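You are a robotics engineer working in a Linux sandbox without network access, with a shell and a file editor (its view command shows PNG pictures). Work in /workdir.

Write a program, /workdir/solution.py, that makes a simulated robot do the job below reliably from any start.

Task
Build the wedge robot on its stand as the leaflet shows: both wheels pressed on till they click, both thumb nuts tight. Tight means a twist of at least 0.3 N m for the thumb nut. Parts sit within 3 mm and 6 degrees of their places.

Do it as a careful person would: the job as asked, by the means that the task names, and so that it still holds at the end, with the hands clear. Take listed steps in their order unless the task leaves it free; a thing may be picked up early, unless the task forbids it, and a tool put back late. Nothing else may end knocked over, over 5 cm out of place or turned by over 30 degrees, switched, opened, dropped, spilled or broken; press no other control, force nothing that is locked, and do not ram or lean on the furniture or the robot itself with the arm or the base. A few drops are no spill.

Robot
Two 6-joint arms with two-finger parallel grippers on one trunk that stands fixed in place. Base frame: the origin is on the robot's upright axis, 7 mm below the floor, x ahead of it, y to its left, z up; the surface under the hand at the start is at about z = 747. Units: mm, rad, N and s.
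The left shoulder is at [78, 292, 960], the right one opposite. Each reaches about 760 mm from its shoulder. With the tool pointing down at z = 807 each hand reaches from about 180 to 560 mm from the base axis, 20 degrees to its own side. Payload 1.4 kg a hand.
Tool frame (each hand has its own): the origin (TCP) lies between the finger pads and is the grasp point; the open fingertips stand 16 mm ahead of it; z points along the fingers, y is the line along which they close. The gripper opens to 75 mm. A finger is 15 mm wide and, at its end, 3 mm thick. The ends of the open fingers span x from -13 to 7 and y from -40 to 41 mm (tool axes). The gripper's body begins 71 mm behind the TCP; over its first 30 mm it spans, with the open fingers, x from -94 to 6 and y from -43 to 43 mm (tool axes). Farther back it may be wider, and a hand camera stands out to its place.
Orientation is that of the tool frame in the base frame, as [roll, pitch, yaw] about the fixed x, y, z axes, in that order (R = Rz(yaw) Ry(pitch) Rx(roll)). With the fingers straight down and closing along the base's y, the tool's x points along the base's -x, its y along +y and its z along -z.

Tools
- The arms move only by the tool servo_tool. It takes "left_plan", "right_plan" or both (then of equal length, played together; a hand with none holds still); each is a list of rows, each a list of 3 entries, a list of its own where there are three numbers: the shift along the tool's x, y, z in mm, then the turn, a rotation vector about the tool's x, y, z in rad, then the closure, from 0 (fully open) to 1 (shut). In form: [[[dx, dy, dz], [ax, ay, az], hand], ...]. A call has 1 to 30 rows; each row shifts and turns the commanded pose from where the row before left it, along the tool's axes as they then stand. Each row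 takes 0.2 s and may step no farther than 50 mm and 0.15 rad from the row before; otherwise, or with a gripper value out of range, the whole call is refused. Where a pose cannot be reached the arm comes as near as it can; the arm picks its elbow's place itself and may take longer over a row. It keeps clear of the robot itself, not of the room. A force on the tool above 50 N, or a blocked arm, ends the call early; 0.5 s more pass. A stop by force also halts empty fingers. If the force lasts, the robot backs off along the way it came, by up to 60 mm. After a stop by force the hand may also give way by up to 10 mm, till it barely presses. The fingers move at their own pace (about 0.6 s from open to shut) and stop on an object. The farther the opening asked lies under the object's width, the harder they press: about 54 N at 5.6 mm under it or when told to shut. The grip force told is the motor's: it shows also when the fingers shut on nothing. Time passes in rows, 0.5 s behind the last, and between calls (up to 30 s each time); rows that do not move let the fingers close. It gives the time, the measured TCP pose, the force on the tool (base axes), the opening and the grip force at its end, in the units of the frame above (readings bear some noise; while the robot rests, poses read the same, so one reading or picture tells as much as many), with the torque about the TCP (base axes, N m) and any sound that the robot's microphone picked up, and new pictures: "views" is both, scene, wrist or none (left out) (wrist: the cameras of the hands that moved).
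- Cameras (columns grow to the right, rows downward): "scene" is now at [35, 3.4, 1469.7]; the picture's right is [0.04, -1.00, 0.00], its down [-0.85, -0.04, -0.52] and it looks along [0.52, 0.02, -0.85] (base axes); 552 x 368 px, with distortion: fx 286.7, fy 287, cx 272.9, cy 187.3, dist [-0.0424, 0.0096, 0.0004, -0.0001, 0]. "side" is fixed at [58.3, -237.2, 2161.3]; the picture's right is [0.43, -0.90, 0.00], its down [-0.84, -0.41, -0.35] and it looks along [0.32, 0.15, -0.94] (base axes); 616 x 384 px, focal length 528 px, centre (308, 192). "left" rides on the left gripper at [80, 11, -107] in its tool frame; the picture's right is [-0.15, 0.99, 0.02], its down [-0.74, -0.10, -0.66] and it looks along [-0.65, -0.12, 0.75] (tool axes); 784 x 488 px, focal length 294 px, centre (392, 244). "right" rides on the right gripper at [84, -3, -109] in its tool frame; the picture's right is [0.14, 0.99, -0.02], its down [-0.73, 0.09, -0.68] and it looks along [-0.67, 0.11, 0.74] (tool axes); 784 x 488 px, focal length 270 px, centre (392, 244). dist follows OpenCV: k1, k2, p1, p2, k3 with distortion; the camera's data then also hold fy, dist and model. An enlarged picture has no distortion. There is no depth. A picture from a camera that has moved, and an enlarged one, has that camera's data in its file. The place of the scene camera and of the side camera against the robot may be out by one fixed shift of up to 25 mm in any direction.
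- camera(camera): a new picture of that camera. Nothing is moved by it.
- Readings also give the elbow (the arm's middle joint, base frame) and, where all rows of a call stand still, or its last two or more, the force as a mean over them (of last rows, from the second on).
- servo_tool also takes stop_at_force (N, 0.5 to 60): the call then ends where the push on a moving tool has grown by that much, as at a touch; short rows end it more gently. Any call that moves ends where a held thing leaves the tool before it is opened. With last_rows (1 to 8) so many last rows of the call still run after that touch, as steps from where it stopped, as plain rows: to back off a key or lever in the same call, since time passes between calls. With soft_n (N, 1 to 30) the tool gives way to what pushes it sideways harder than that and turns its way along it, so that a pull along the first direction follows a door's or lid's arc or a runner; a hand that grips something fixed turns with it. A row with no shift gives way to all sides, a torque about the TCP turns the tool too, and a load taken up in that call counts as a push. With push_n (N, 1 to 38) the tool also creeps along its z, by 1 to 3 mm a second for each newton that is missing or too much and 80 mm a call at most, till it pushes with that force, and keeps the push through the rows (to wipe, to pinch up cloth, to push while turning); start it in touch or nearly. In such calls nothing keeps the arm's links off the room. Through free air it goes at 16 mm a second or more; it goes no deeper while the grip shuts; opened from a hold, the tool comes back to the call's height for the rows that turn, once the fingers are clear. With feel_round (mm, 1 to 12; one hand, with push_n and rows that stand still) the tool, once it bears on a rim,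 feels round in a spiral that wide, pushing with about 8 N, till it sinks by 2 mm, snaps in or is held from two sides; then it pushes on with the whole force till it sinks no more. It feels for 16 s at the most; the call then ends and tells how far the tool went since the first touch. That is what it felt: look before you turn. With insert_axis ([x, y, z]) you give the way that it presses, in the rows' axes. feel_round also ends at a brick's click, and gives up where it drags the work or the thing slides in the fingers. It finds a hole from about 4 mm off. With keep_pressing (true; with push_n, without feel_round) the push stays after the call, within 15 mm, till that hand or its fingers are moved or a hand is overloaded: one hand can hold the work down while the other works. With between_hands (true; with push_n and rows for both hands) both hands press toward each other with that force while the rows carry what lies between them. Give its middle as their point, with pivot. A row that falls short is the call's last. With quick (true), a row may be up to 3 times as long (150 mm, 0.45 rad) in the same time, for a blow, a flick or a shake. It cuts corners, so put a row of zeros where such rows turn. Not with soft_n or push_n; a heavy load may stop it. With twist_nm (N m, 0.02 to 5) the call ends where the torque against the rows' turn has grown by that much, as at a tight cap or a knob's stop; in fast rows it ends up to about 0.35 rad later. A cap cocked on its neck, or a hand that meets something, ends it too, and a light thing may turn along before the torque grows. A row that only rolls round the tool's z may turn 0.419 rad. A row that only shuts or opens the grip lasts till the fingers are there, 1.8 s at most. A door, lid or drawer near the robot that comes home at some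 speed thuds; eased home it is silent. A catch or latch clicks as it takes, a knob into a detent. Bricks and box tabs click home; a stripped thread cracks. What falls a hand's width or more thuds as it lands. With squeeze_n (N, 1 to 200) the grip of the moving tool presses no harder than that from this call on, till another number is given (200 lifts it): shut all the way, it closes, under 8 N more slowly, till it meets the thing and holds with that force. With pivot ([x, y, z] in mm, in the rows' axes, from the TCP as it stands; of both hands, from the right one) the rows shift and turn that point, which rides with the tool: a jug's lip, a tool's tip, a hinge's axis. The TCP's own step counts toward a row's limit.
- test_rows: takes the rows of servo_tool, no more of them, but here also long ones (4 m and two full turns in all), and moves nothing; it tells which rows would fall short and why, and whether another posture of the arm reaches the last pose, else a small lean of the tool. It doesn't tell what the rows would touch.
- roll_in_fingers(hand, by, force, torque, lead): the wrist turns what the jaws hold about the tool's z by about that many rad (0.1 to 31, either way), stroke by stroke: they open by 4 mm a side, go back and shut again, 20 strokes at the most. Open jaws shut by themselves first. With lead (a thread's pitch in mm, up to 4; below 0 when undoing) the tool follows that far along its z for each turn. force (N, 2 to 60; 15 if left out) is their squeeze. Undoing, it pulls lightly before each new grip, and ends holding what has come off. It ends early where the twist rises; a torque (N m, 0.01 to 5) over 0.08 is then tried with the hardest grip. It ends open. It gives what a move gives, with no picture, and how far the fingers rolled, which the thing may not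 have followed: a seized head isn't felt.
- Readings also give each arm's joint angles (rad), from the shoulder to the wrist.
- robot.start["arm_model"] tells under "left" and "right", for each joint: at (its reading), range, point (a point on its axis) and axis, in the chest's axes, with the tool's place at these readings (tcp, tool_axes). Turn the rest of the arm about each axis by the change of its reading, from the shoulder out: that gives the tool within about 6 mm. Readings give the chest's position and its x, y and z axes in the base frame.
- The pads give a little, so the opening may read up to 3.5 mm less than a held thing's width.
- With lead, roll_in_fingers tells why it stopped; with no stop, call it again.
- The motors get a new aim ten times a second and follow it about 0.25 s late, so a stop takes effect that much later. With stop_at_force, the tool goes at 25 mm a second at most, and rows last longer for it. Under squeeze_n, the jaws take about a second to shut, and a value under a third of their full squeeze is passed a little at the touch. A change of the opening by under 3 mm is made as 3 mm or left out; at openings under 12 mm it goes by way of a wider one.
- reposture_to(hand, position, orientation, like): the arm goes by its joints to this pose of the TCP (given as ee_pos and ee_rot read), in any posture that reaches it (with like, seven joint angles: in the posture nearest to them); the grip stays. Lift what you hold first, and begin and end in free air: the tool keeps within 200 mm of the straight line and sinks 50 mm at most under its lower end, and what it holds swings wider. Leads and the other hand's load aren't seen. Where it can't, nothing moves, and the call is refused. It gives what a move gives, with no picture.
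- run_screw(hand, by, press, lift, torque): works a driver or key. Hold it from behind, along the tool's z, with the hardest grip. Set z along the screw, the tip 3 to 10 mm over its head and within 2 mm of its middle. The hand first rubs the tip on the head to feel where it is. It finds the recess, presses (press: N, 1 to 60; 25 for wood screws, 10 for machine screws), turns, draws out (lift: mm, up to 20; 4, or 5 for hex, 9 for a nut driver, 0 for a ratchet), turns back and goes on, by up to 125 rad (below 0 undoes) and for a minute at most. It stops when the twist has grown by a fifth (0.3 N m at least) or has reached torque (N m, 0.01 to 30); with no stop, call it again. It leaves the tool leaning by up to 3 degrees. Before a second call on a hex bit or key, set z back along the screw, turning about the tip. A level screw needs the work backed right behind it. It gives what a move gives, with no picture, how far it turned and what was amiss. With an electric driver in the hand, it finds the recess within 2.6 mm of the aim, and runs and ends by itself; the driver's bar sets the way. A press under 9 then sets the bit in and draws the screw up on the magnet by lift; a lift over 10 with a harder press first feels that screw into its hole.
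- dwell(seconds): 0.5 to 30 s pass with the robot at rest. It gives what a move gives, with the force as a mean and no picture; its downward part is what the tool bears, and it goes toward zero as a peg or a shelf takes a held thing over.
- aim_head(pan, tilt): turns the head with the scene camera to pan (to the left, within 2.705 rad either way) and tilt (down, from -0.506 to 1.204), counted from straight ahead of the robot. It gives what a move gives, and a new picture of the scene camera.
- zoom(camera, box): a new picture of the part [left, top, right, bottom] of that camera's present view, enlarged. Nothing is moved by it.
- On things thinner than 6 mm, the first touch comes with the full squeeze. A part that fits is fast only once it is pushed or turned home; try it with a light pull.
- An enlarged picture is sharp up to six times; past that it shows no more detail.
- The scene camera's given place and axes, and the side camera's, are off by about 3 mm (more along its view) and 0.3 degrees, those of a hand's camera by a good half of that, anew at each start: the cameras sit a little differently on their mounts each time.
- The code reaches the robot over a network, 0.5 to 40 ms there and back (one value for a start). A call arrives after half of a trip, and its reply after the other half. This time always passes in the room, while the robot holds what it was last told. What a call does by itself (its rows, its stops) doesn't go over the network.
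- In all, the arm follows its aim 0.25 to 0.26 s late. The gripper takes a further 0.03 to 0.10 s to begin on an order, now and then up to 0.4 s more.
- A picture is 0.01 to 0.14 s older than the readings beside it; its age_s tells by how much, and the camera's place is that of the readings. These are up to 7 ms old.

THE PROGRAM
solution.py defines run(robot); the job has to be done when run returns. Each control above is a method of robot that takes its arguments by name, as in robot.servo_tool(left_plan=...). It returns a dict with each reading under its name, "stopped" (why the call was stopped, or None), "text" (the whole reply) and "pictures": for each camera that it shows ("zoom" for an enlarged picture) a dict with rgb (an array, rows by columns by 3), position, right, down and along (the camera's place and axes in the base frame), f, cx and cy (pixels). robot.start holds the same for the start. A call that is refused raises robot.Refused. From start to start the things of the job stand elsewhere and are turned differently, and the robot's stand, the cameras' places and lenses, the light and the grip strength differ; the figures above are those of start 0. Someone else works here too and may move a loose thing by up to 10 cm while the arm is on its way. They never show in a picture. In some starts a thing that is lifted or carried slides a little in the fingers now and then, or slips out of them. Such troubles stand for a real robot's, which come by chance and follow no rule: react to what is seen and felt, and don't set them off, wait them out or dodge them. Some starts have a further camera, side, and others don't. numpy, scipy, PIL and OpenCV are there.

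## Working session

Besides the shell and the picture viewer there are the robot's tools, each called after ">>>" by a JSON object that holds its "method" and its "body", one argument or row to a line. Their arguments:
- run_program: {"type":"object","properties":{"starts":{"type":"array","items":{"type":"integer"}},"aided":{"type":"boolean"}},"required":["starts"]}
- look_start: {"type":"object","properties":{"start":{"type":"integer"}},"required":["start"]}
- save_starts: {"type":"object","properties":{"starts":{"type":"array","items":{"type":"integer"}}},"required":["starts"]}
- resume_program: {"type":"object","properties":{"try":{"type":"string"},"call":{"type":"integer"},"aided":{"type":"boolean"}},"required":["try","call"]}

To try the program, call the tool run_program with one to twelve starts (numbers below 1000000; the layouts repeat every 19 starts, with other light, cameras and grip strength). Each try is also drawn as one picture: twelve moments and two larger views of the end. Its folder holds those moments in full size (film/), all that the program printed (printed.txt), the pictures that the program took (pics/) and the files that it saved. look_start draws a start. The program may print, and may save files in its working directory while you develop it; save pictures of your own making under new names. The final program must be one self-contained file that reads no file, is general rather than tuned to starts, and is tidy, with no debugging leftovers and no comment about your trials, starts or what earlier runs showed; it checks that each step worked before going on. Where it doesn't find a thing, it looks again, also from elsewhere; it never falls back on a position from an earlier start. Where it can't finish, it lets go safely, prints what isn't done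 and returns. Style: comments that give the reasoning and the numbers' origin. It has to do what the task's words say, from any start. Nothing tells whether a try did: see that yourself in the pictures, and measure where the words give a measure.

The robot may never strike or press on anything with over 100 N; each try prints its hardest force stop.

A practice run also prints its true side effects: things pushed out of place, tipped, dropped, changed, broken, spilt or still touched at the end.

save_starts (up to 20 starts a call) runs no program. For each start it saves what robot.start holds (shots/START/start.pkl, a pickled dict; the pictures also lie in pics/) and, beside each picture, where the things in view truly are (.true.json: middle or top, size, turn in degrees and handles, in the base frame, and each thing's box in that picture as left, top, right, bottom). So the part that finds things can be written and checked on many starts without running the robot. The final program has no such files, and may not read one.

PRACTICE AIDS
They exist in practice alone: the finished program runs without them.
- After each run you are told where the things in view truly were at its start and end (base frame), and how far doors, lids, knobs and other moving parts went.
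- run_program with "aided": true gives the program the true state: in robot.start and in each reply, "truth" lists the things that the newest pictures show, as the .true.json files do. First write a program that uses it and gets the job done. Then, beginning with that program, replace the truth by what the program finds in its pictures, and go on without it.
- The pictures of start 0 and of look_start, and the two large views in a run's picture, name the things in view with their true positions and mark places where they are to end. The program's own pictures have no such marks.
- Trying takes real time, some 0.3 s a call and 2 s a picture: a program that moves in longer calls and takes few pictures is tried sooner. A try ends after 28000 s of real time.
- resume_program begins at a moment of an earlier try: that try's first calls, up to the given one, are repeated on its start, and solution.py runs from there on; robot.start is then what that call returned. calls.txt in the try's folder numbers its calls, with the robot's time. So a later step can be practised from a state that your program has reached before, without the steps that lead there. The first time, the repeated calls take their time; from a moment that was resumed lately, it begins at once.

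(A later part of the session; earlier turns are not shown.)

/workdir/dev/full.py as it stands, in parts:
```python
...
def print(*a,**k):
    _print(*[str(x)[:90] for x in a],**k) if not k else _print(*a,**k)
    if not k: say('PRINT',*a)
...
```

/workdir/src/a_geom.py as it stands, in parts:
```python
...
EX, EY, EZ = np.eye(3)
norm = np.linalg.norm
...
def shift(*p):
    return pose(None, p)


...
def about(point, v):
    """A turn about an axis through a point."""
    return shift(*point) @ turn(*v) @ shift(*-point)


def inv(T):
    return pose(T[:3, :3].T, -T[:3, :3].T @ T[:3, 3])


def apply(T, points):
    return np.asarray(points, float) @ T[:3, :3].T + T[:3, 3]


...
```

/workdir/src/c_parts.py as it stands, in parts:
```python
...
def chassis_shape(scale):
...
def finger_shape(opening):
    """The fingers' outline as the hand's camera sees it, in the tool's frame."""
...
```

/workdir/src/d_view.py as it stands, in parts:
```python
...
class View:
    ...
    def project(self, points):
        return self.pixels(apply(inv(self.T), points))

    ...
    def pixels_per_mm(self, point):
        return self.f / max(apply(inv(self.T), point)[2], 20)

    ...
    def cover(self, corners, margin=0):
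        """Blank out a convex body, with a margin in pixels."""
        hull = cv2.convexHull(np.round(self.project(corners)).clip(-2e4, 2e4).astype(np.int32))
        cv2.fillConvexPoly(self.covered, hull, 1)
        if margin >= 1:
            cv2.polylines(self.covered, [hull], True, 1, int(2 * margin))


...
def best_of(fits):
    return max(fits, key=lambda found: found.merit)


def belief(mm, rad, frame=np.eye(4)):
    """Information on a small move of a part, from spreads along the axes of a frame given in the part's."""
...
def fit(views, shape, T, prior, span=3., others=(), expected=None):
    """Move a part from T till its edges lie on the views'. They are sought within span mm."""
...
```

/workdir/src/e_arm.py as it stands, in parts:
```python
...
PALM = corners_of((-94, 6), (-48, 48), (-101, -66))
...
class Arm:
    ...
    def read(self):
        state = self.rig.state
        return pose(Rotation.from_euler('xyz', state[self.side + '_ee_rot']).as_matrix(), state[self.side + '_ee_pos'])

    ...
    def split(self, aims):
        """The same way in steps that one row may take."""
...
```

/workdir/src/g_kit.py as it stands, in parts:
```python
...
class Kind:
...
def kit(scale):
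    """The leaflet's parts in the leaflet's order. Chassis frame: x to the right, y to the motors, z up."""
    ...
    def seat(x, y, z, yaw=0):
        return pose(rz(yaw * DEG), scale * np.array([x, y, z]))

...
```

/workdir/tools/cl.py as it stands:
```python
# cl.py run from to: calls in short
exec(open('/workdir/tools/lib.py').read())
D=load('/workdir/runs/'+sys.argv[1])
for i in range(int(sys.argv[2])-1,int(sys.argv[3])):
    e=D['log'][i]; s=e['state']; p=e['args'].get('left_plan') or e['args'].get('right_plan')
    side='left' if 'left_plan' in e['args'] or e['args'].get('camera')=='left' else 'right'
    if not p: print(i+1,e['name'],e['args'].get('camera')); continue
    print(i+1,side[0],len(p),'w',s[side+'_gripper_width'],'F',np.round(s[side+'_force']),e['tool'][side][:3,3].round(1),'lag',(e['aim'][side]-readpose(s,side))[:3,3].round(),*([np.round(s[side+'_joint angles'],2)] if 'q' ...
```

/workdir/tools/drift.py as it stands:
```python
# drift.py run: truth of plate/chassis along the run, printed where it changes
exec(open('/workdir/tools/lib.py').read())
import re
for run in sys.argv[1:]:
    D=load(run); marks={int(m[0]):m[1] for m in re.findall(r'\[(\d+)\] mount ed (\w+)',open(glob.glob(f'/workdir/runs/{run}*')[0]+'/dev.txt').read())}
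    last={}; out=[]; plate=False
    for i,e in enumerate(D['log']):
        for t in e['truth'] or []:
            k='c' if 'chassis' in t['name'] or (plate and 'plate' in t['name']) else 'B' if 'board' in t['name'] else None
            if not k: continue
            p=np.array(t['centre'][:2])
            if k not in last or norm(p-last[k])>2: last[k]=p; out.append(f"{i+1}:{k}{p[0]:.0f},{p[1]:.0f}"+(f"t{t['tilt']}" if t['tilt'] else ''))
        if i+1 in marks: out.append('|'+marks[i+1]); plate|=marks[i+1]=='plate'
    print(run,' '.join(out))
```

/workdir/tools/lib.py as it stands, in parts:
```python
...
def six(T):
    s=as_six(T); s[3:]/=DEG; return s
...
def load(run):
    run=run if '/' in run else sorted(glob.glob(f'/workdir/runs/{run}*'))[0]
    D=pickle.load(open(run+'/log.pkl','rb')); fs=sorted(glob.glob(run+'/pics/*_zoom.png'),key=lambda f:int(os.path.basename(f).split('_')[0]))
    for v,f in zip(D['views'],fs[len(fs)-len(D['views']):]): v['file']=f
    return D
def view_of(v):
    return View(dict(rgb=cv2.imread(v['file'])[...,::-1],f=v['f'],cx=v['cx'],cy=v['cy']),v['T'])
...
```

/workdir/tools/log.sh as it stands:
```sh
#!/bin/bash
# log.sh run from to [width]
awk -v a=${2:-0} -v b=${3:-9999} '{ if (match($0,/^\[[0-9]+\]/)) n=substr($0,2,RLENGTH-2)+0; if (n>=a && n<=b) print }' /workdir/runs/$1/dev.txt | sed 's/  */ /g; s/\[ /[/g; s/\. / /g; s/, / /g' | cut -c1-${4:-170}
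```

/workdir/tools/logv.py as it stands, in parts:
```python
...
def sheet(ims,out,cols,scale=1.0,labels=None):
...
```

```bash
cd /workdir && tools/log.sh 025_start7 155 176 170 | grep -v "identify"; echo; tools/log.sh 028_start1 140 306 125 | grep -v "clings\|check"
```

```text
[158] check False wheel@[236 -229 776.] faced False whee 0.10/31
[159] TEXT right hand out of reach approached as far as the arm can: row 3 (row 3: the arm would meet the robot's body; short by 19.0 mm and 0.07 rad)
[167] add wheel@[235 -230 778.]
[173] check False wheel@[235 -230 778.] faced False whee 0.38/59
[174] TEXT right hand out of reach approached as far as the arm can: row 3 (row 3: the arm would meet the robot's body; short by 23.0 mm and 0.087 rad)

[146] take True width 43.6
[148] gauge [27.7 -1.6 8.9 -0.6 0.1 0.1] whee 0.99/221 chas 0.81/1060 F[0 0 0.] wheel[460 -32 786] y-16 t90 chassis[401 -124 
[150] gauge [17.2 -1.2 1.3 -0.1 -0.4 -0.1] whee 0.99/205 chas 0.82/1144 F[2 1 -0.] wheel[457 -42 778] y-17 t89 chassis[401 -1
[153] gauge [10.4 -1.3 0.7 -0.3 0.3 0.4] whee 0.96/129 chas 0.82/1193 F[0 2 0.] wheel[456 -50 778] y-17 t90 chassis[401 -124 
[156] gauge [13.9 0.2 0.7 0.1 0.3 -0.1] whee 0.94/206 chas 0.80/1179 F[-1 -1 -0.] wheel[455 -46 778] y-17 t90 chassis[401 -12
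[159] gauge [10.4 -1.3 -2.2 -0.4 -0.1 -0 ] whee 0.98/111 chas 0.81/1178 F[1 2 -1.] wheel[456 -50 776] y-22 t89 chassis[401 -1
[162] gauge [12.3 -0.4 -1.2 0.5 -0 -0.2] whee 0.76/199 chas 0.81/1196 F[-0 -1 -0.] wheel[455 -48 776] y-19 t89 chassis[401 -1
[165] gauge [10 -2.4 1.7 -1 -0.3 0.3] whee 0.96/127 chas 0.80/1188 F[3 2 -0.] wheel[457 -51 780] y-21 t89 chassis[401 -125 78
[168] gauge [14 -0.9 0.3 0.1 -0.3 -0.3] whee 0.89/205 chas 0.80/1184 F[-2 -1 -0.] wheel[457 -47 778] y-20 t89 chassis[401 -12
[171] gauge [9.5 -2.4 3.3 -0.9 -0 0.4] whee 0.95/129 chas 0.79/1197 F[1 4 0.] wheel[457 -52 781] y-20 t89 chassis[401 -125 78
[172] PRINT the wheel does not find its seat
[183] set_down 
[184] visit motor@[445 -107 775.] right [454 -116 829.]
[185] inspect [-2 1.2 1.4 0.6 -1.8 1.8] moto 0.67/200 chas 0.69/1928 motor[444 -87 782] y-113 t80 chassis[401 -125 784] y-106
[185] mount ed motor t=621
[185] next_move wheel@[455 -294 764.] right cost 2.9 w 45 open 67 lean -0 last True to [455 -79 775.]
[191] take True width 43.6
[193] gauge [27.1 -0.1 6.1 -0.2 0 0.2] whee 0.99/221 chas 0.76/1061 F[3 3 -1.] wheel[459 -34 783] y-19 t89 chassis[401 -125 7
[195] gauge [17.8 1.8 0.8 0 -0.2 0.2] whee 0.97/206 chas 0.77/1140 F[-0 -1 0.] wheel[455 -42 778] y-20 t89 chassis[401 -125 7
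[198] gauge [10.2 -2.5 -1 -0.7 -0.7 -0.1] whee 0.96/127 chas 0.80/1190 F[1 3 -0.] wheel[457 -51 777] y-23 t88 chassis[401 -12
[201] gauge [14.1 -1.9 1.4 0.1 0.1 -0.3] whee 0.94/206 chas 0.81/1181 F[-1 -1 0.] wheel[458 -47 779] y-19 t89 chassis[401 -12
[204] gauge [10.4 -1 -2.1 -0.8 -0.2 0.3] whee 0.98/111 chas 0.80/1184 F[2 3 -0.] wheel[456 -50 776] y-22 t89 chassis[401 -125
[207] gauge [12.5 1.3 -2 0.4 0.2 -0.5] whee 0.76/199 chas 0.81/1197 F[-1 -0 -0.] wheel[454 -48 776] y-19 t89 chassis[401 -125
[210] gauge [10.3 -2.6 -0.2 -0.9 -0.6 0.6] whee 0.98/119 chas 0.82/1186 F[2 3 -1.] wheel[457 -51 777] y-22 t89 chassis[401 -1
[213] gauge [12.6 -0.7 -0.8 0.4 0.2 0.1] whee 0.81/203 chas 0.80/1202 F[-1 -0 -0.] wheel[456 -49 777] y-18 t89 chassis[401 -1
[216] gauge [10 -2.9 2.6 -0.9 -0.1 0.4] whee 0.99/129 chas 0.81/1210 F[2 4 -0.] wheel[458 -52 780] y-21 t89 chassis[400 -125 
[217] PRINT the wheel does not find its seat
[228] set_down 
[229] visit motor@[445 -108 775.] right [452 -117 831.]
[230] inspect [-1.5 1.3 -0.1 -0 -1 1.5] moto 0.72/186 chas 0.72/1944 motor[444 -87 781] y-117 t82 chassis[400 -125 784] y-106
[230] mount ed motor t=797
[230] next_move wheel@[459 -292 764.] right cost 2.9 w 45 open 67 lean -0 last True to [455 -80 775.]
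[236] take True width 43.6
[238] gauge [27.8 -1.2 7.5 -0.3 0.1 0.1] whee 0.99/220 chas 0.76/1038 F[-0 0 0.] wheel[461 -35 785] y-20 t89 chassis[400 -125
[240] gauge [17.4 -2.3 4.1 -0.2 -0.3 -0.2] whee 0.96/205 chas 0.80/1147 F[-1 -1 -0.] wheel[459 -45 782] y-23 t89 chassis[400 
[243] gauge [10.3 -0.4 -4.1 -0.5 0.1 0.2] whee 0.98/109 chas 0.82/1177 F[1 2 -1.] wheel[455 -51 774] y-24 t89 chassis[400 -12
[246] gauge [14.1 0.6 -2.6 0.5 -0.3 -0.3] whee 0.83/200 chas 0.84/1175 F[-0 -0 -0.] wheel[456 -47 775] y-22 t89 chassis[400 -
[249] gauge [1.2 -0.1 -1.2 -0 0.9 -0.6] whee 1.00/74 chas 0.85/1271 F[2 2 0.] wheel[452 -60 777] y-15 t90 chassis[400 -125 78
[251] gauge [1.2 0.5 0.9 -0.4 -0.6 0.8] whee 0.98/90 chas 0.84/1277 F[1 3 -0.] wheel[452 -61 780] y-22 t89 chassis[400 -125 7
[257] inspect [1 0.4 -0.1 -0.3 0.1 0.6] whee 0.87/118 chas 0.84/1418 wheel[452 -60 778] y-20 t89 chassis[400 -125 784] y-106 
[259] inspect [1 0.6 0.5 -0.5 -0.5 0.3] whee 0.93/142 chas 0.74/1701 wheel[452 -60 778] y-20 t89 chassis[400 -125 784] y-106 
[263] TEXT heard: snap
[267] snap right
[268] inspect [0.2 0.3 0.2 0.1 -0.3 -0.5] whee 0.68/188 chas 0.74/1740 wheel[452 -59 778] y-15 t90 chassis[402 -124 784] y-10
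[268] mount ed wheel t=930
[268] next_move wheel@[251 -291 764.] right cost 5.4 w 45 open 67 lean -20 last True to [409 -221 776.]
[273] take True width 43.6
[275] gauge [26 -0.7 3.3 -0 -0.4 0.2] whee 0.99/194 chas 0.82/1110 F[-1 0 0.] wheel[406 -230 780] y-18 t89 chassis[402 -124 7
[277] gauge [16.8 -2.1 -1.9 -0.2 -0.5 0 ] whee 0.99/193 chas 0.84/1154 F[-0 0 -0.] wheel[407 -221 775] y-18 t89 chassis[402 -
[280] gauge [10.8 -0.2 -1.6 -0.5 0.3 -0.3] whee 0.97/179 chas 0.82/1267 F[-0 -4 0.] wheel[411 -215 776] y-16 t90 chassis[402 
[283] gauge [14 0.1 1.2 -0 0.2 0.3] whee 0.97/194 chas 0.84/1208 F[0 -0 -0.] wheel[410 -219 778] y-16 t90 chassis[402 -124 78
[286] gauge [1.6 0.7 2.6 0.4 1.1 0.6] whee 0.93/116 chas 0.81/1348 F[0 0 -1.] wheel[414 -207 780] y-9 t91 chassis[402 -124 78
[288] gauge [0.5 -0.1 0.4 0.1 0.4 -0.1] whee 0.99/97 chas 0.84/1351 F[-0 -2 0.] wheel[413 -205 777] y-15 t90 chassis[402 -124
[294] inspect [0.7 -0 0.4 0.2 0.4 0 ] whee 0.76/146 chas 0.84/1436 wheel[414 -206 777] y-15 t90 chassis[402 -124 784] y-105 t
[296] inspect [0.7 -0.4 0.2 0.6 0.2 0.2] whee 0.83/56 chas 0.71/1829 wheel[414 -206 777] y-15 t90 chassis[402 -124 784] y-105
[301] TEXT heard: snap
[305] snap right
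[306] inspect [-0.1 -0.2 0.7 0.5 0.3 0.9] whee 0.78/55 chas 0.72/1825 wheel[413 -206 778] y-14 t90 chassis[401 -125 784] y-10
[306] mount ed wheel t=1054
[306] next_move receiver@[165 -429 752.] right cost 7.8 w 23 open 45 lean -30 last True to [375 -173 765.]
```

```bash
cd /workdir && cat > tools/crop.py <<'E'
# crop.py run n... : crops round the TCP
exec(open('/workdir/tools/lib.py').read())
D=load('/workdir/runs/'+sys.argv[1]); opt=dict(a.split('=') for a in sys.argv[2:] if '=' in a); ns=[int(a) for a in sys.argv[2:] if '=' not in a]; ims=[];lab=[]
sh={k.name:k.shape for k in kit(D['scale'])}
for v in D['views']:
    if v['n'] in ns:
        V=view_of(v); c=apply(v['tool'][v['camera']],(float(opt.get('x',15)),0,10)); p=V.project(c); r=float(opt.get('r',35))*V.pixels_per_mm(c)
        ims.append(cv2.warpAffine(V.rgb,np.array([[170/r,0,170-170*p[0]/r],[0,170/r,170-170*p[1]/r]]),(340,340),flags=cv2.INTER_CUBIC)); lab.append(str(v['n']))
sheet(ims,'/workdir/tmp/a.png',min(4,len(ims)),1.,lab)
E
python3 tools/crop.py 028_start1 148 150 153 159 165 171 195 246; python3 tools/cl.py 028_start1 147 171 motor | grep -v zoom | cut -c1-150; tools/log.sh 028_start1 60 140 150 | grep "inspect\|mount"
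```

```text
147 r 20 w 43.6 F [0. 0. 0.] [463.5 -53.8 790.4] lag [-2. -1. -5.] ([445.0, -85.0, 778.0], -3.0, 90) ([419.0, -180.0, 778.0], -5.0, 90)
149 r 20 w 43.6 F [ 0. -1. -0.] [460.2 -63.3 782.8] lag [-1. -1. -1.] ([445.0, -85.0, 778.0], -3.0, 90) ([419.0, -180.0, 778.0], -5.0, 90)
151 r 30 w 43.6 F [ 1.  2. -0.] [457.9 -70.5 778.9] lag [-5. -5. -1.] ([445.0, -85.0, 778.0], 76.0, 90) ([419.0, -180.0, 778.0], -5.0, 90)
152 r 30 w 43.6 F [0. 2. 0.] [457.9 -72.7 783.2] lag [ -6. -10.  -3.] ([445.0, -86.0, 779.0], -111.0, 86) ([419.0, -180.0, 778.0], -5.0, 90)
154 r 4 w 43.6 F [-2. -1.  0.] [458.5 -68.5 783. ] lag [-0.  2. -0.] ([445.0, -86.0, 779.0], -113.0, 87) ([419.0, -180.0, 778.0], -5.0, 90)
155 r 18 w 43.6 F [-1. -2.  0.] [458.  -66.8 783.2] lag [ 0.  0. -1.] ([445.0, -86.0, 779.0], -113.0, 87) ([419.0, -180.0, 778.0], -5.0, 90)
157 r 30 w 43.6 F [4. 4. 0.] [456.8 -71.  777.9] lag [-6. -8. -1.] ([445.0, -86.0, 778.0], -149.0, 90) ([419.0, -180.0, 778.0], -5.0, 90)
158 r 30 w 43.6 F [ 1.  2. -1.] [457.8 -73.3 780.6] lag [ -9. -17.   0.] ([445.0, -86.0, 779.0], -137.0, 87) ([419.0, -180.0, 778.0], -5.0, 90)
160 r 6 w 43.6 F [-1. -2. -0.] [459.3 -68.7 783.8] lag [-1.  1. -1.] ([445.0, -86.0, 780.0], -123.0, 85) ([419.0, -180.0, 778.0], -5.0, 90)
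161 r 18 w 43.6 F [-2. -0. -0.] [457.9 -68.  781.2] lag [1. 1. 2.] ([445.0, -86.0, 780.0], -123.0, 85) ([419.0, -180.0, 778.0], -5.0, 90)
163 r 30 w 43.6 F [ 5.  5. -0.] [456.7 -69.9 778.3] lag [ -7. -11.  -2.] ([445.0, -86.0, 778.0], 82.0, 90) ([419.0, -180.0, 778.0], -4.0, 90)
164 r 30 w 43.6 F [ 3.  2. -0.] [458.6 -74.1 784.2] lag [-11. -19.  -4.] ([444.0, -86.0, 781.0], -117.0, 83) ([419.0, -180.0, 778.0], -4.0, 90)
166 r 6 w 43.6 F [-3. -0. -0.] [460.2 -67.9 784.8] lag [-2.  0. -2.] ([444.0, -86.0, 781.0], -117.0, 83) ([419.0, -180.0, 778.0], -4.0, 90)
167 r 18 w 43.6 F [-1. -1. -1.] [459.4 -67.3 782.5] lag [-1. -0. -0.] ([444.0, -86.0, 781.0], -117.0, 83) ([419.0, -180.0, 778.0], -4.0, 90)
169 r 30 w 43.6 F [3. 2. 1.] [456.5 -70.7 775.8] lag [ -8. -12.  -1.] ([445.0, -86.0, 778.0], -113.0, 90) ([419.0, -180.0, 778.0], -4.0, 90)
170 r 30 w 43.6 F [1. 4. 0.] [458.5 -75.3 785.7] lag [-12. -22.  -6.] ([444.0, -87.0, 782.0], -113.0, 80) ([418.0, -181.0, 778.0], -4.0, 90)
[85] inspect [0 -0.1 -0.3 0.7 0.7 0.2] moto 0.85/186 chas 0.82/1543 motor[445 -85 778] y-4 t90 chassis[401 -124 784] y-105 t0
[85] mount ed motor t=335
[123] inspect [-0.5 -0.2 -0.8 -0.5 -0.1 -0.2] moto 0.89/188 chas 0.79/1513 motor[419 -180 778] y-5 t90 chassis[401 -124 784] y-105 t0
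[123] mount ed motor t=425
```

View /workdir/tmp/a.png

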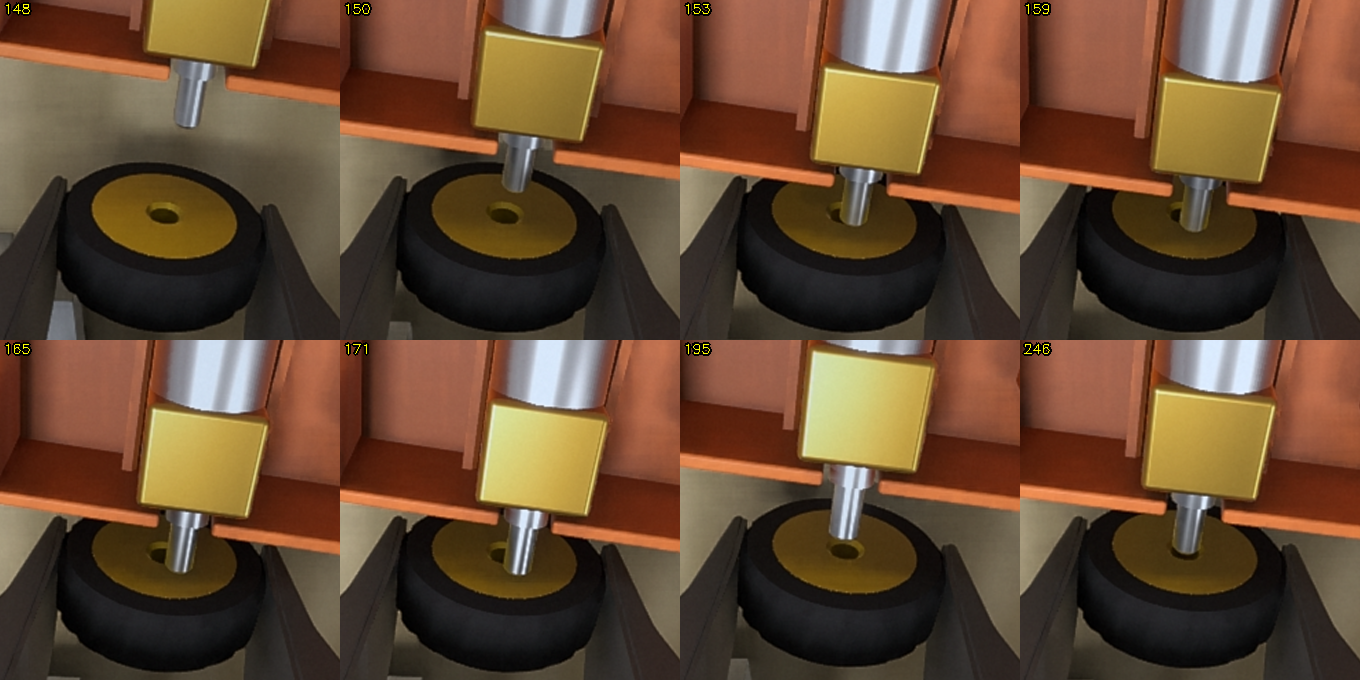

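```bash
cd /workdir && cat > tools/stirs.py <<'E'
# stirs.py prefix: for each insertion the lateral offsets of the failed stirs
import re,glob,sys,pickle,numpy as np,collections
A=collections.defaultdict(list); E={'whee':12,'moto':8,'rece':7,'batt':7,'ramp':27,'plat':15,'nut':11}
for f in sorted(glob.glob(f'/workdir/runs/{sys.argv[1]}*/dev.txt')):
    L=pickle.load(open(f[:-7]+'log.pkl','rb')); s=L['scale']; L=L['log']; cur=None
    for l in open(f):
        if 'take True' in l: cur=[]
        m=re.match(r'\[(\d+)\] gauge \[(.*?)\] (\w+)',l)
        if m and cur is not None and m[3] in E:
            n=int(m[1])-1
            while L[n]['name']=='zoom': n-=1
            rows=lambda e:len(e['args'].get('left_plan') or e['args'].get('right_plan') or [])
            if rows(L[n])<30 or (rows(L[n-1])<30 and 'peck' not in l): continue
            v=np.array(m[2].split(),float); k=m[3]; ax=0 if k=='whee' else 2
            if v[ax]<E[k]*s-2.5: A[k].append(cur); cur=None
            else: cur.append('%.0f,%.0f'%tuple(np.delete(v[:3],ax)))
for k in A: print(k,dict(collections.Counter(len(c)+1 for c in A[k])),' | '.join(' '.join(c) for c in A[k] if c))
E
python3 tools/stirs.py '02[58]'
```

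```text
moto {1: 32} 
whee {1: 27, 4: 1, 3: 2, 2: 3} -1,-2 0,3 -1,-2 | -1,0 1,-2 | -0,0 | -0,-4 | -0,-2 | 1,-4 -1,-1
rece {1: 10, 2: 2} 1,-4 | 0,3
batt {2: 2, 1: 10} -1,-2 | -0,1
ramp {1: 9, 3: 1, 2: 2} -1,0 0,1 | -2,1 | 2,1
plat {1: 9, 2: 3, 3: 1} 2,-0 | 0,-1 | 1,-0 0,-1 | -0,0
nut {1: 15, 2: 8, 3: 1} 2,0 | 1,0 | 1,-0 | 2,-0 | 3,0 | 0,-1 | 3,0 | 3,-0 | 0,-1 -0,-2
```

```bash
cd /workdir && cat > tmp/mt.py <<'E'
exec(open('/workdir/tools/lib.py').read())
import re
for run in sys.argv[1:]:
  D=load('/workdir/runs/'+run); K=kit(D['scale']); M,W=K[:2]; s=D['scale']; ims=[]
  ns=[int(m) for m in re.findall(r'\[(\d+)\] (?:gauge .*?\] whee|inspect .*?\] moto)',open(f'/workdir/runs/{run}/dev.txt').read())]
  for v in D['views']:
    if v['n'] not in ns[:26]: continue
    V=view_of(v); c=v['camera']
    for h in finger_shape(round(v['width'][c])).hulls+[PALM]: V.cover(apply(v['tool'][c],h),3)
    def best(n):
        fs=[f for f in v['fits'] if f[0]==n]; return V.T@max(fs,key=lambda f:f[2])[1] if fs else None
    C,Wh=best('chassis'),best('wheel'); seat=min(M.seats,key=lambda t:norm((C@t-v['tool'][c])[:3,3]))
    oth=[(chassis_shape(s),C)]+([(W.shape,Wh)] if Wh is not None else [])
    rear=np.array([-45,0,-11])*s
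    F=best_of(fit([V],M.shape,C@seat@about(rear,-a*EY),belief(1,(.02,.08,.03),shift(*rear)),2,oth) for a in (0,.08,.16))
    R=inv(C@seat)@F.T; tip=apply(F.T,(17.9*s,0,0))
    t=min([t for t in v['truth'] if 'motor' in t['name']],key=lambda t:norm(t['centre']-tip))
    print(v['n'],f'{F.support:.2f}/{F.length:.0f}',six(R)[3:].round(1),'tip',(apply(R,(17.9*s,0,0))-(17.9*s,0,0)).round(1),'true',t['centre'][2],90-t['tilt'],'' if Wh is None else -((C@seat)[:3,:3].T@(tip-apply(Wh,(-8*s,0,0)))).round(1))
E
python3 tmp/mt.py 028_start1 028_start12
```

```text
85 0.88/180 [0.8 0.7 0.2] tip [ 0.  -0.1 -0.5] true 778.0 0 
123 0.89/190 [ 0.1 -0.2 -0.2] tip [-0.3 -0.2 -0.4] true 778.0 0 
148 0.78/209 [1.  0.9 0.1] tip [ 0.2 -0.1 -1.2] true 778.0 0 [16.3 -1.6 10.1]
150 0.72/207 [1.1 0.5 0.1] tip [ 0.2 -0.1 -0.7] true 778.0 0 [ 5.7 -1.2  2. ]
153 0.70/206 [ 0.4 -2.6  0.7] tip [-0.5  0.4  2.2] true 779.0 4 [-0.3 -1.7 -1.4]
156 0.69/205 [ 0.5 -2.   0.7] tip [-0.3  0.4  1.4] true 779.0 3 [ 3.  -0.2 -0.7]
159 0.78/195 [-0.5 -1.6  0.5] tip [-0.5  0.5  1.2] true 779.0 3 [-0.4 -1.8 -3.4]
162 0.75/207 [-0.6 -3.9  0.2] tip [-0.6  0.2  3.3] true 780.0 5 [ 1.7 -0.5 -4.5]
165 0.84/189 [-0.7 -3.3  0.7] tip [-1.3  0.6  3.3] true 781.0 7 [ 0.1 -3.  -1.7]
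168 0.84/209 [-0.7 -6.6  0.6] tip [-0.9  0.5  5.7] true 781.0 7 [ 3.7 -1.4 -5.5]
171 0.82/192 [-1.  -5.7  0.4] tip [-1.7  0.3  5.7] true 782.0 10 [-0.  -2.7 -2.4]
185 0.85/208 [-0.3 -8.5  0.9] tip [-1.7  0.9  7.6] true 782.0 10 
193 0.79/185 [-0.5 -8.1  0.4] tip [-1.5  0.3  7.5] true 782.0 10 [17.4 -0.4 -1.4]
195 0.79/188 [-0.4 -4.4  0.6] tip [-1.7  0.4  4.6] true 782.0 10 [ 8.3  1.3 -3.7]
198 0.84/189 [-0.3 -2.7  0.2] tip [-1.2  0.2  2.5] true 780.0 6 [ 0.2 -2.7 -3.6]
201 0.84/209 [ 0.1 -6.1  0.2] tip [-0.9  0.2  5.1] true 781.0 7 [ 3.7 -2.  -3.7]
204 0.79/196 [-0.6 -2.4  1.2] tip [-0.6  0.9  2.1] true 779.0 3 [-0.2 -1.9 -4.2]
207 0.74/206 [-0.9 -3.1  1.2] tip [-0.4  0.9  2.5] true 779.0 4 [ 1.7  0.5 -4.5]
210 0.79/195 [ 0.3 -2.9  0.5] tip [-0.7  0.4  2.6] true 779.0 4 [-0.2 -3.  -2.9]
213 0.83/207 [ 0.  -5.9  0.5] tip [-0.7  0.4  4.9] true 780.0 6 [ 2.1 -1.1 -5.7]
216 0.83/210 [-1.  -7.1  0.4] tip [-0.9  0.4  6. ] true 781.0 8 [-0.3 -3.3 -3.4]
230 0.79/207 [-0.3 -6.5  1. ] tip [-1.2  1.   5.6] true 781.0 8 
238 0.81/188 [-0.8 -6.   0.4] tip [-1.1  0.4  5.5] true 781.0 8 [17.7 -1.6  2. ]
240 0.82/215 [-0.7 -6.3  0.5] tip [-1.1  0.4  5.8] true 781.0 8 [ 7.2 -2.7 -1.8]
243 0.84/190 [-0.6  0.6  0.2] tip [-0.7  0.2 -0.7] true 779.0 2 [-0.1 -0.6 -3.4]
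246 0.77/206 [-0.4 -2.1  0.1] tip [-0.3  0.2  1.4] true 779.0 3 [ 3.2  0.4 -4.1]
80 0.88/181 [ 1.7 -0.5 -0.4] tip [ 0.1 -0.7  0.6] true 783.0 0 
111 0.87/190 [-1.2 -0.7 -0.2] tip [-0.1  0.1  0.1] true 783.0 0 
125 0.87/204 [-0.1  0.8 -0.4] tip [-0.1 -0.1 -1. ] true 783.0 0 [12.9 -0.5  4.5]
127 0.81/187 [ 0.1  0.8 -0.2] tip [-0.1 -0.1 -0.7] true 783.0 0 [ 7.   0.7 -1.4]
130 0.79/163 [ 0.1 -0.  -1.6] tip [-0.1 -0.5 -0.6] true 783.0 1 [-7.2 -1.2  2.6]
132 0.82/157 [ 0.   0.  -0.1] tip [-0.4  0.4 -0.9] true 783.0 0 [-10.4  -1.    1.6]
179 0.78/215 [ 0.3  0.7 -0.1] tip [ 0.1  0.2 -1. ] true 783.0 0 [15.  -1.9  2.1]
181 0.74/211 [-0.  -0.3 -0.3] tip [ 0.4  0.1 -0.6] true 783.0 0 [ 3.4 -0.3 -0.1]
184 0.80/165 [ 0.3  2.9 -1.9] tip [-0.2 -0.7 -2.7] true 783.0 -1 [-9.1  0.   1.7]
186 0.77/165 [ 0.3  1.1 -0.3] tip [-0.4  0.  -1.7] true 783.0 1 [-9.4  0.1  1.1]
```

```bash
cd /workdir && grep -B7 -A9 "PRINT the plate is not seen in the hand$" runs/028_start14/dev.txt | tr -s ' ' | cut -c1-150; for s in 0 11 12 13 14 15; do grep on_board runs/028_start$s/dev.txt | tr -s ' '| sed 's/chas 0.*plate/plate/' | cut -c1-130; done; python3 tools/drift.py 028_start15 028_start14 | cut -c1-900
```

```text
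[325] gauge [-0.4 -0.1 0. -0. 0.1 -0.2] ramp 0.82/1029 chas 0.83/866 F[-1. 0. 1.] ramp[398, -57, 771] y-60 t1 chassis[473, -15, 781] y-60 t0
[329] clings False ramp 0.81/1112
[331] inspect [ 0.4 -0.3 0.2 1. 0.3 -0.1] ramp 0.82/1179 chas 0.77/904 ramp[399, -58, 771] y-60 t2 chassis[473, -15, 781] y-60 t0
[331] mount ed ramp t=916
[331] next_move plate@[ 743. -206. 751.] right cost 15.2 w 61 open 75 lean 46 last True to [470. -5. 791.]
[335] check True plate@[ 743. -202. 749.] faced True plat 0.87/790
[341] take True width 62.2
[343] PRINT the plate is not seen in the hand
[348] PRINT the plate is not seen in the hand; it is set down as it was gripped
[353] clings False plat 0.42/741
[354] set_down 
[354] next_move plate@[ 744. -204. 749.] right cost 12.2 w 61 open 75 lean 41 last True to [470. -5. 791.]
[356] check True plate@[ 745. -204. 748.] faced True plat 0.91/773
[356] take False width 74.9
[356] next_move plate@[ 745. -204. 748.] right cost 12.0 w 61 open 75 lean 46 last True to [470. -5. 791.]
[358] check True plate@[ 745. -204. 748.] faced True plat 0.85/789
[363] take True width 61.2
[40] on_board [ 0.1 9.2 19.3 0.2 -0. 0. ] board [468.9 -44. 755. -0.1 0.2 -82.2] plate[602, -316, 766] y46 t0 
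[833] on_board [-0.1 1. 19.2 0.1 -0.1 -1.8] board [470.1 -43.5 754.9 -0.2 0.2 -82.2] plate[471, -36, 812] y97 t0 
[853] on_board [-1.4 9.7 19.3 0.2 -0.1 0.4] board [470.1 -43.5 754.9 -0.2 0.2 -82.2] plate[479, -34, 812] y99 t0 
[40] on_board [ 0.2 9.9 19.8 0.1 -0. 0. ] board [464.3 -94.2 752.6 -0.1 0.1 -91.4] plate[578, -341, 761] y8 t0 
[691] on_board [ 0.4 -5. 19.7 0.1 -0.1 -1.7] board [464.3 -93.5 752.6 -0.1 0.2 -91.4] plate[467, -90, 808] y88 t0 
[715] on_board [-0.4 10.5 19.7 0.1 -0.1 -0.2] board [464.3 -93.5 752.6 -0.1 0.2 -91.4] plate[483, -89, 808] y89 t0 
[40] on_board [-0.1 9. 18.6 0.3 -0. -0. ] board [385.4 24.8 749.7 -0.2 0.2 -83.6] plate[529, -279, 760] y130 t0 
[748] on_board [ 0.4 7.7 18.3 0.3 -0. -2.5] board [386.2 26. 749.9 -0.3 0.3 -83.7] plate[394, 31, 804] y-85 t0 
[769] on_board [-0.4 8.3 18.3 0.3 -0. 0.1] board [386.1 26. 750. -0.3 0.3 -83.7] plate[395, 32, 804] y-83 t0 
[40] on_board [-0.4 9.2 19.3 0.2 -0.1 -0. ] board [411. 95.6 742. -0.1 0.2 -78. ] plate[597, -184, 752] y61 t0 
[661] on_board [-0.3 5. 19.3 0.2 -0.2 -2.1] board [410.5 96.5 742. -0.2 0.2 -78. ] plate[428, 95, 798] y99 t0 
[686] on_board [-0.8 10. 19.3 0.2 -0.2 -0.2] board [410.6 96.4 742. -0.2 0.2 -78. ] plate[432, 96, 798] y101 t0 
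[40] on_board [ 0.9 9.5 19.5 0.2 -0. -0. ] board [462.8 -8.2 740.7 -0.2 0.2 -57.4] plate[736, -227, 751] y-70 t0 
[847] on_board [ 1.9 6. 19.5 0.2 0.1 -2.1] board [462.3 -8.2 740.7 -0.3 0.2 -57.5] plate[470, -17, 797] y-62 t0 
[868] on_board [ 1.7 6.8 19.5 0.2 0.1 -0.4] board [462.3 -8.2 740.7 -0.3 0.2 -57.5] plate[470, -17, 797] y-60 t0 
[889] on_board [ 1.8 6.6 19.5 0.2 0.1 -0.4] board [462.4 -8.2 740.6 -0.3 0.2 -57.5] plate[470, -17, 797] y-60 t0 
[40] on_board [-0. 9.9 19.1 0. 0. -0. ] board [317.8 -1.4 746.9 -0. -0. -89.1] plate[473, -311, 756] y155 t0 
[775] on_board [ 0.8 4.9 19.2 -0. 0. -2.4] board [324.9 1.1 746.7 -0.1 -0. -90.2] plate[342, -4, 801] y-94 t0 
[794] on_board [ 0.6 8.5 19.3 -0. 0. -0.3] board [325.1 1.1 746.6 -0.1 0. -90.2] plate[346, -4, 801] y-92 t0 
[812] on_board [ 0. 8.1 19.4 -0. 0. 0.3] board [325.2 1.1 746.5 -0.1 0. -90.2] plate[345, -3, 801] y-91 t0 
028_start15 1:c340,-5 1:B330,-5 |motor |motor |wheel 227:c337,-5 |wheel |receiver 293:c340,-5 |battery |ramp 347:c337,-6 |plate 359:c339,-4 372:c336,-5 389:c338,-6 427:c340,-5 552:B332,-4 554:c342,-4 |nut 575:c339,-4 592:c342,-3 602:c344,-4 602:B334,-3 669:c342,-3 675:c344,-4 678:c342,-3t1 686:c344,-4 752:c339,-3t1 762:c341,-4 763:B337,-4 |nut 783:c344,-4
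028_start14 1:c473,-15 1:B464,-20 |motor |motor |wheel |wheel |receiver |battery |ramp 373:c469,-17 |plate 552:c468,-19t1 579:c470,-15t1 580:c469,-17 |nut 615:c467,-19 717:c469,-18 808:c471,-17t1 |nut
```

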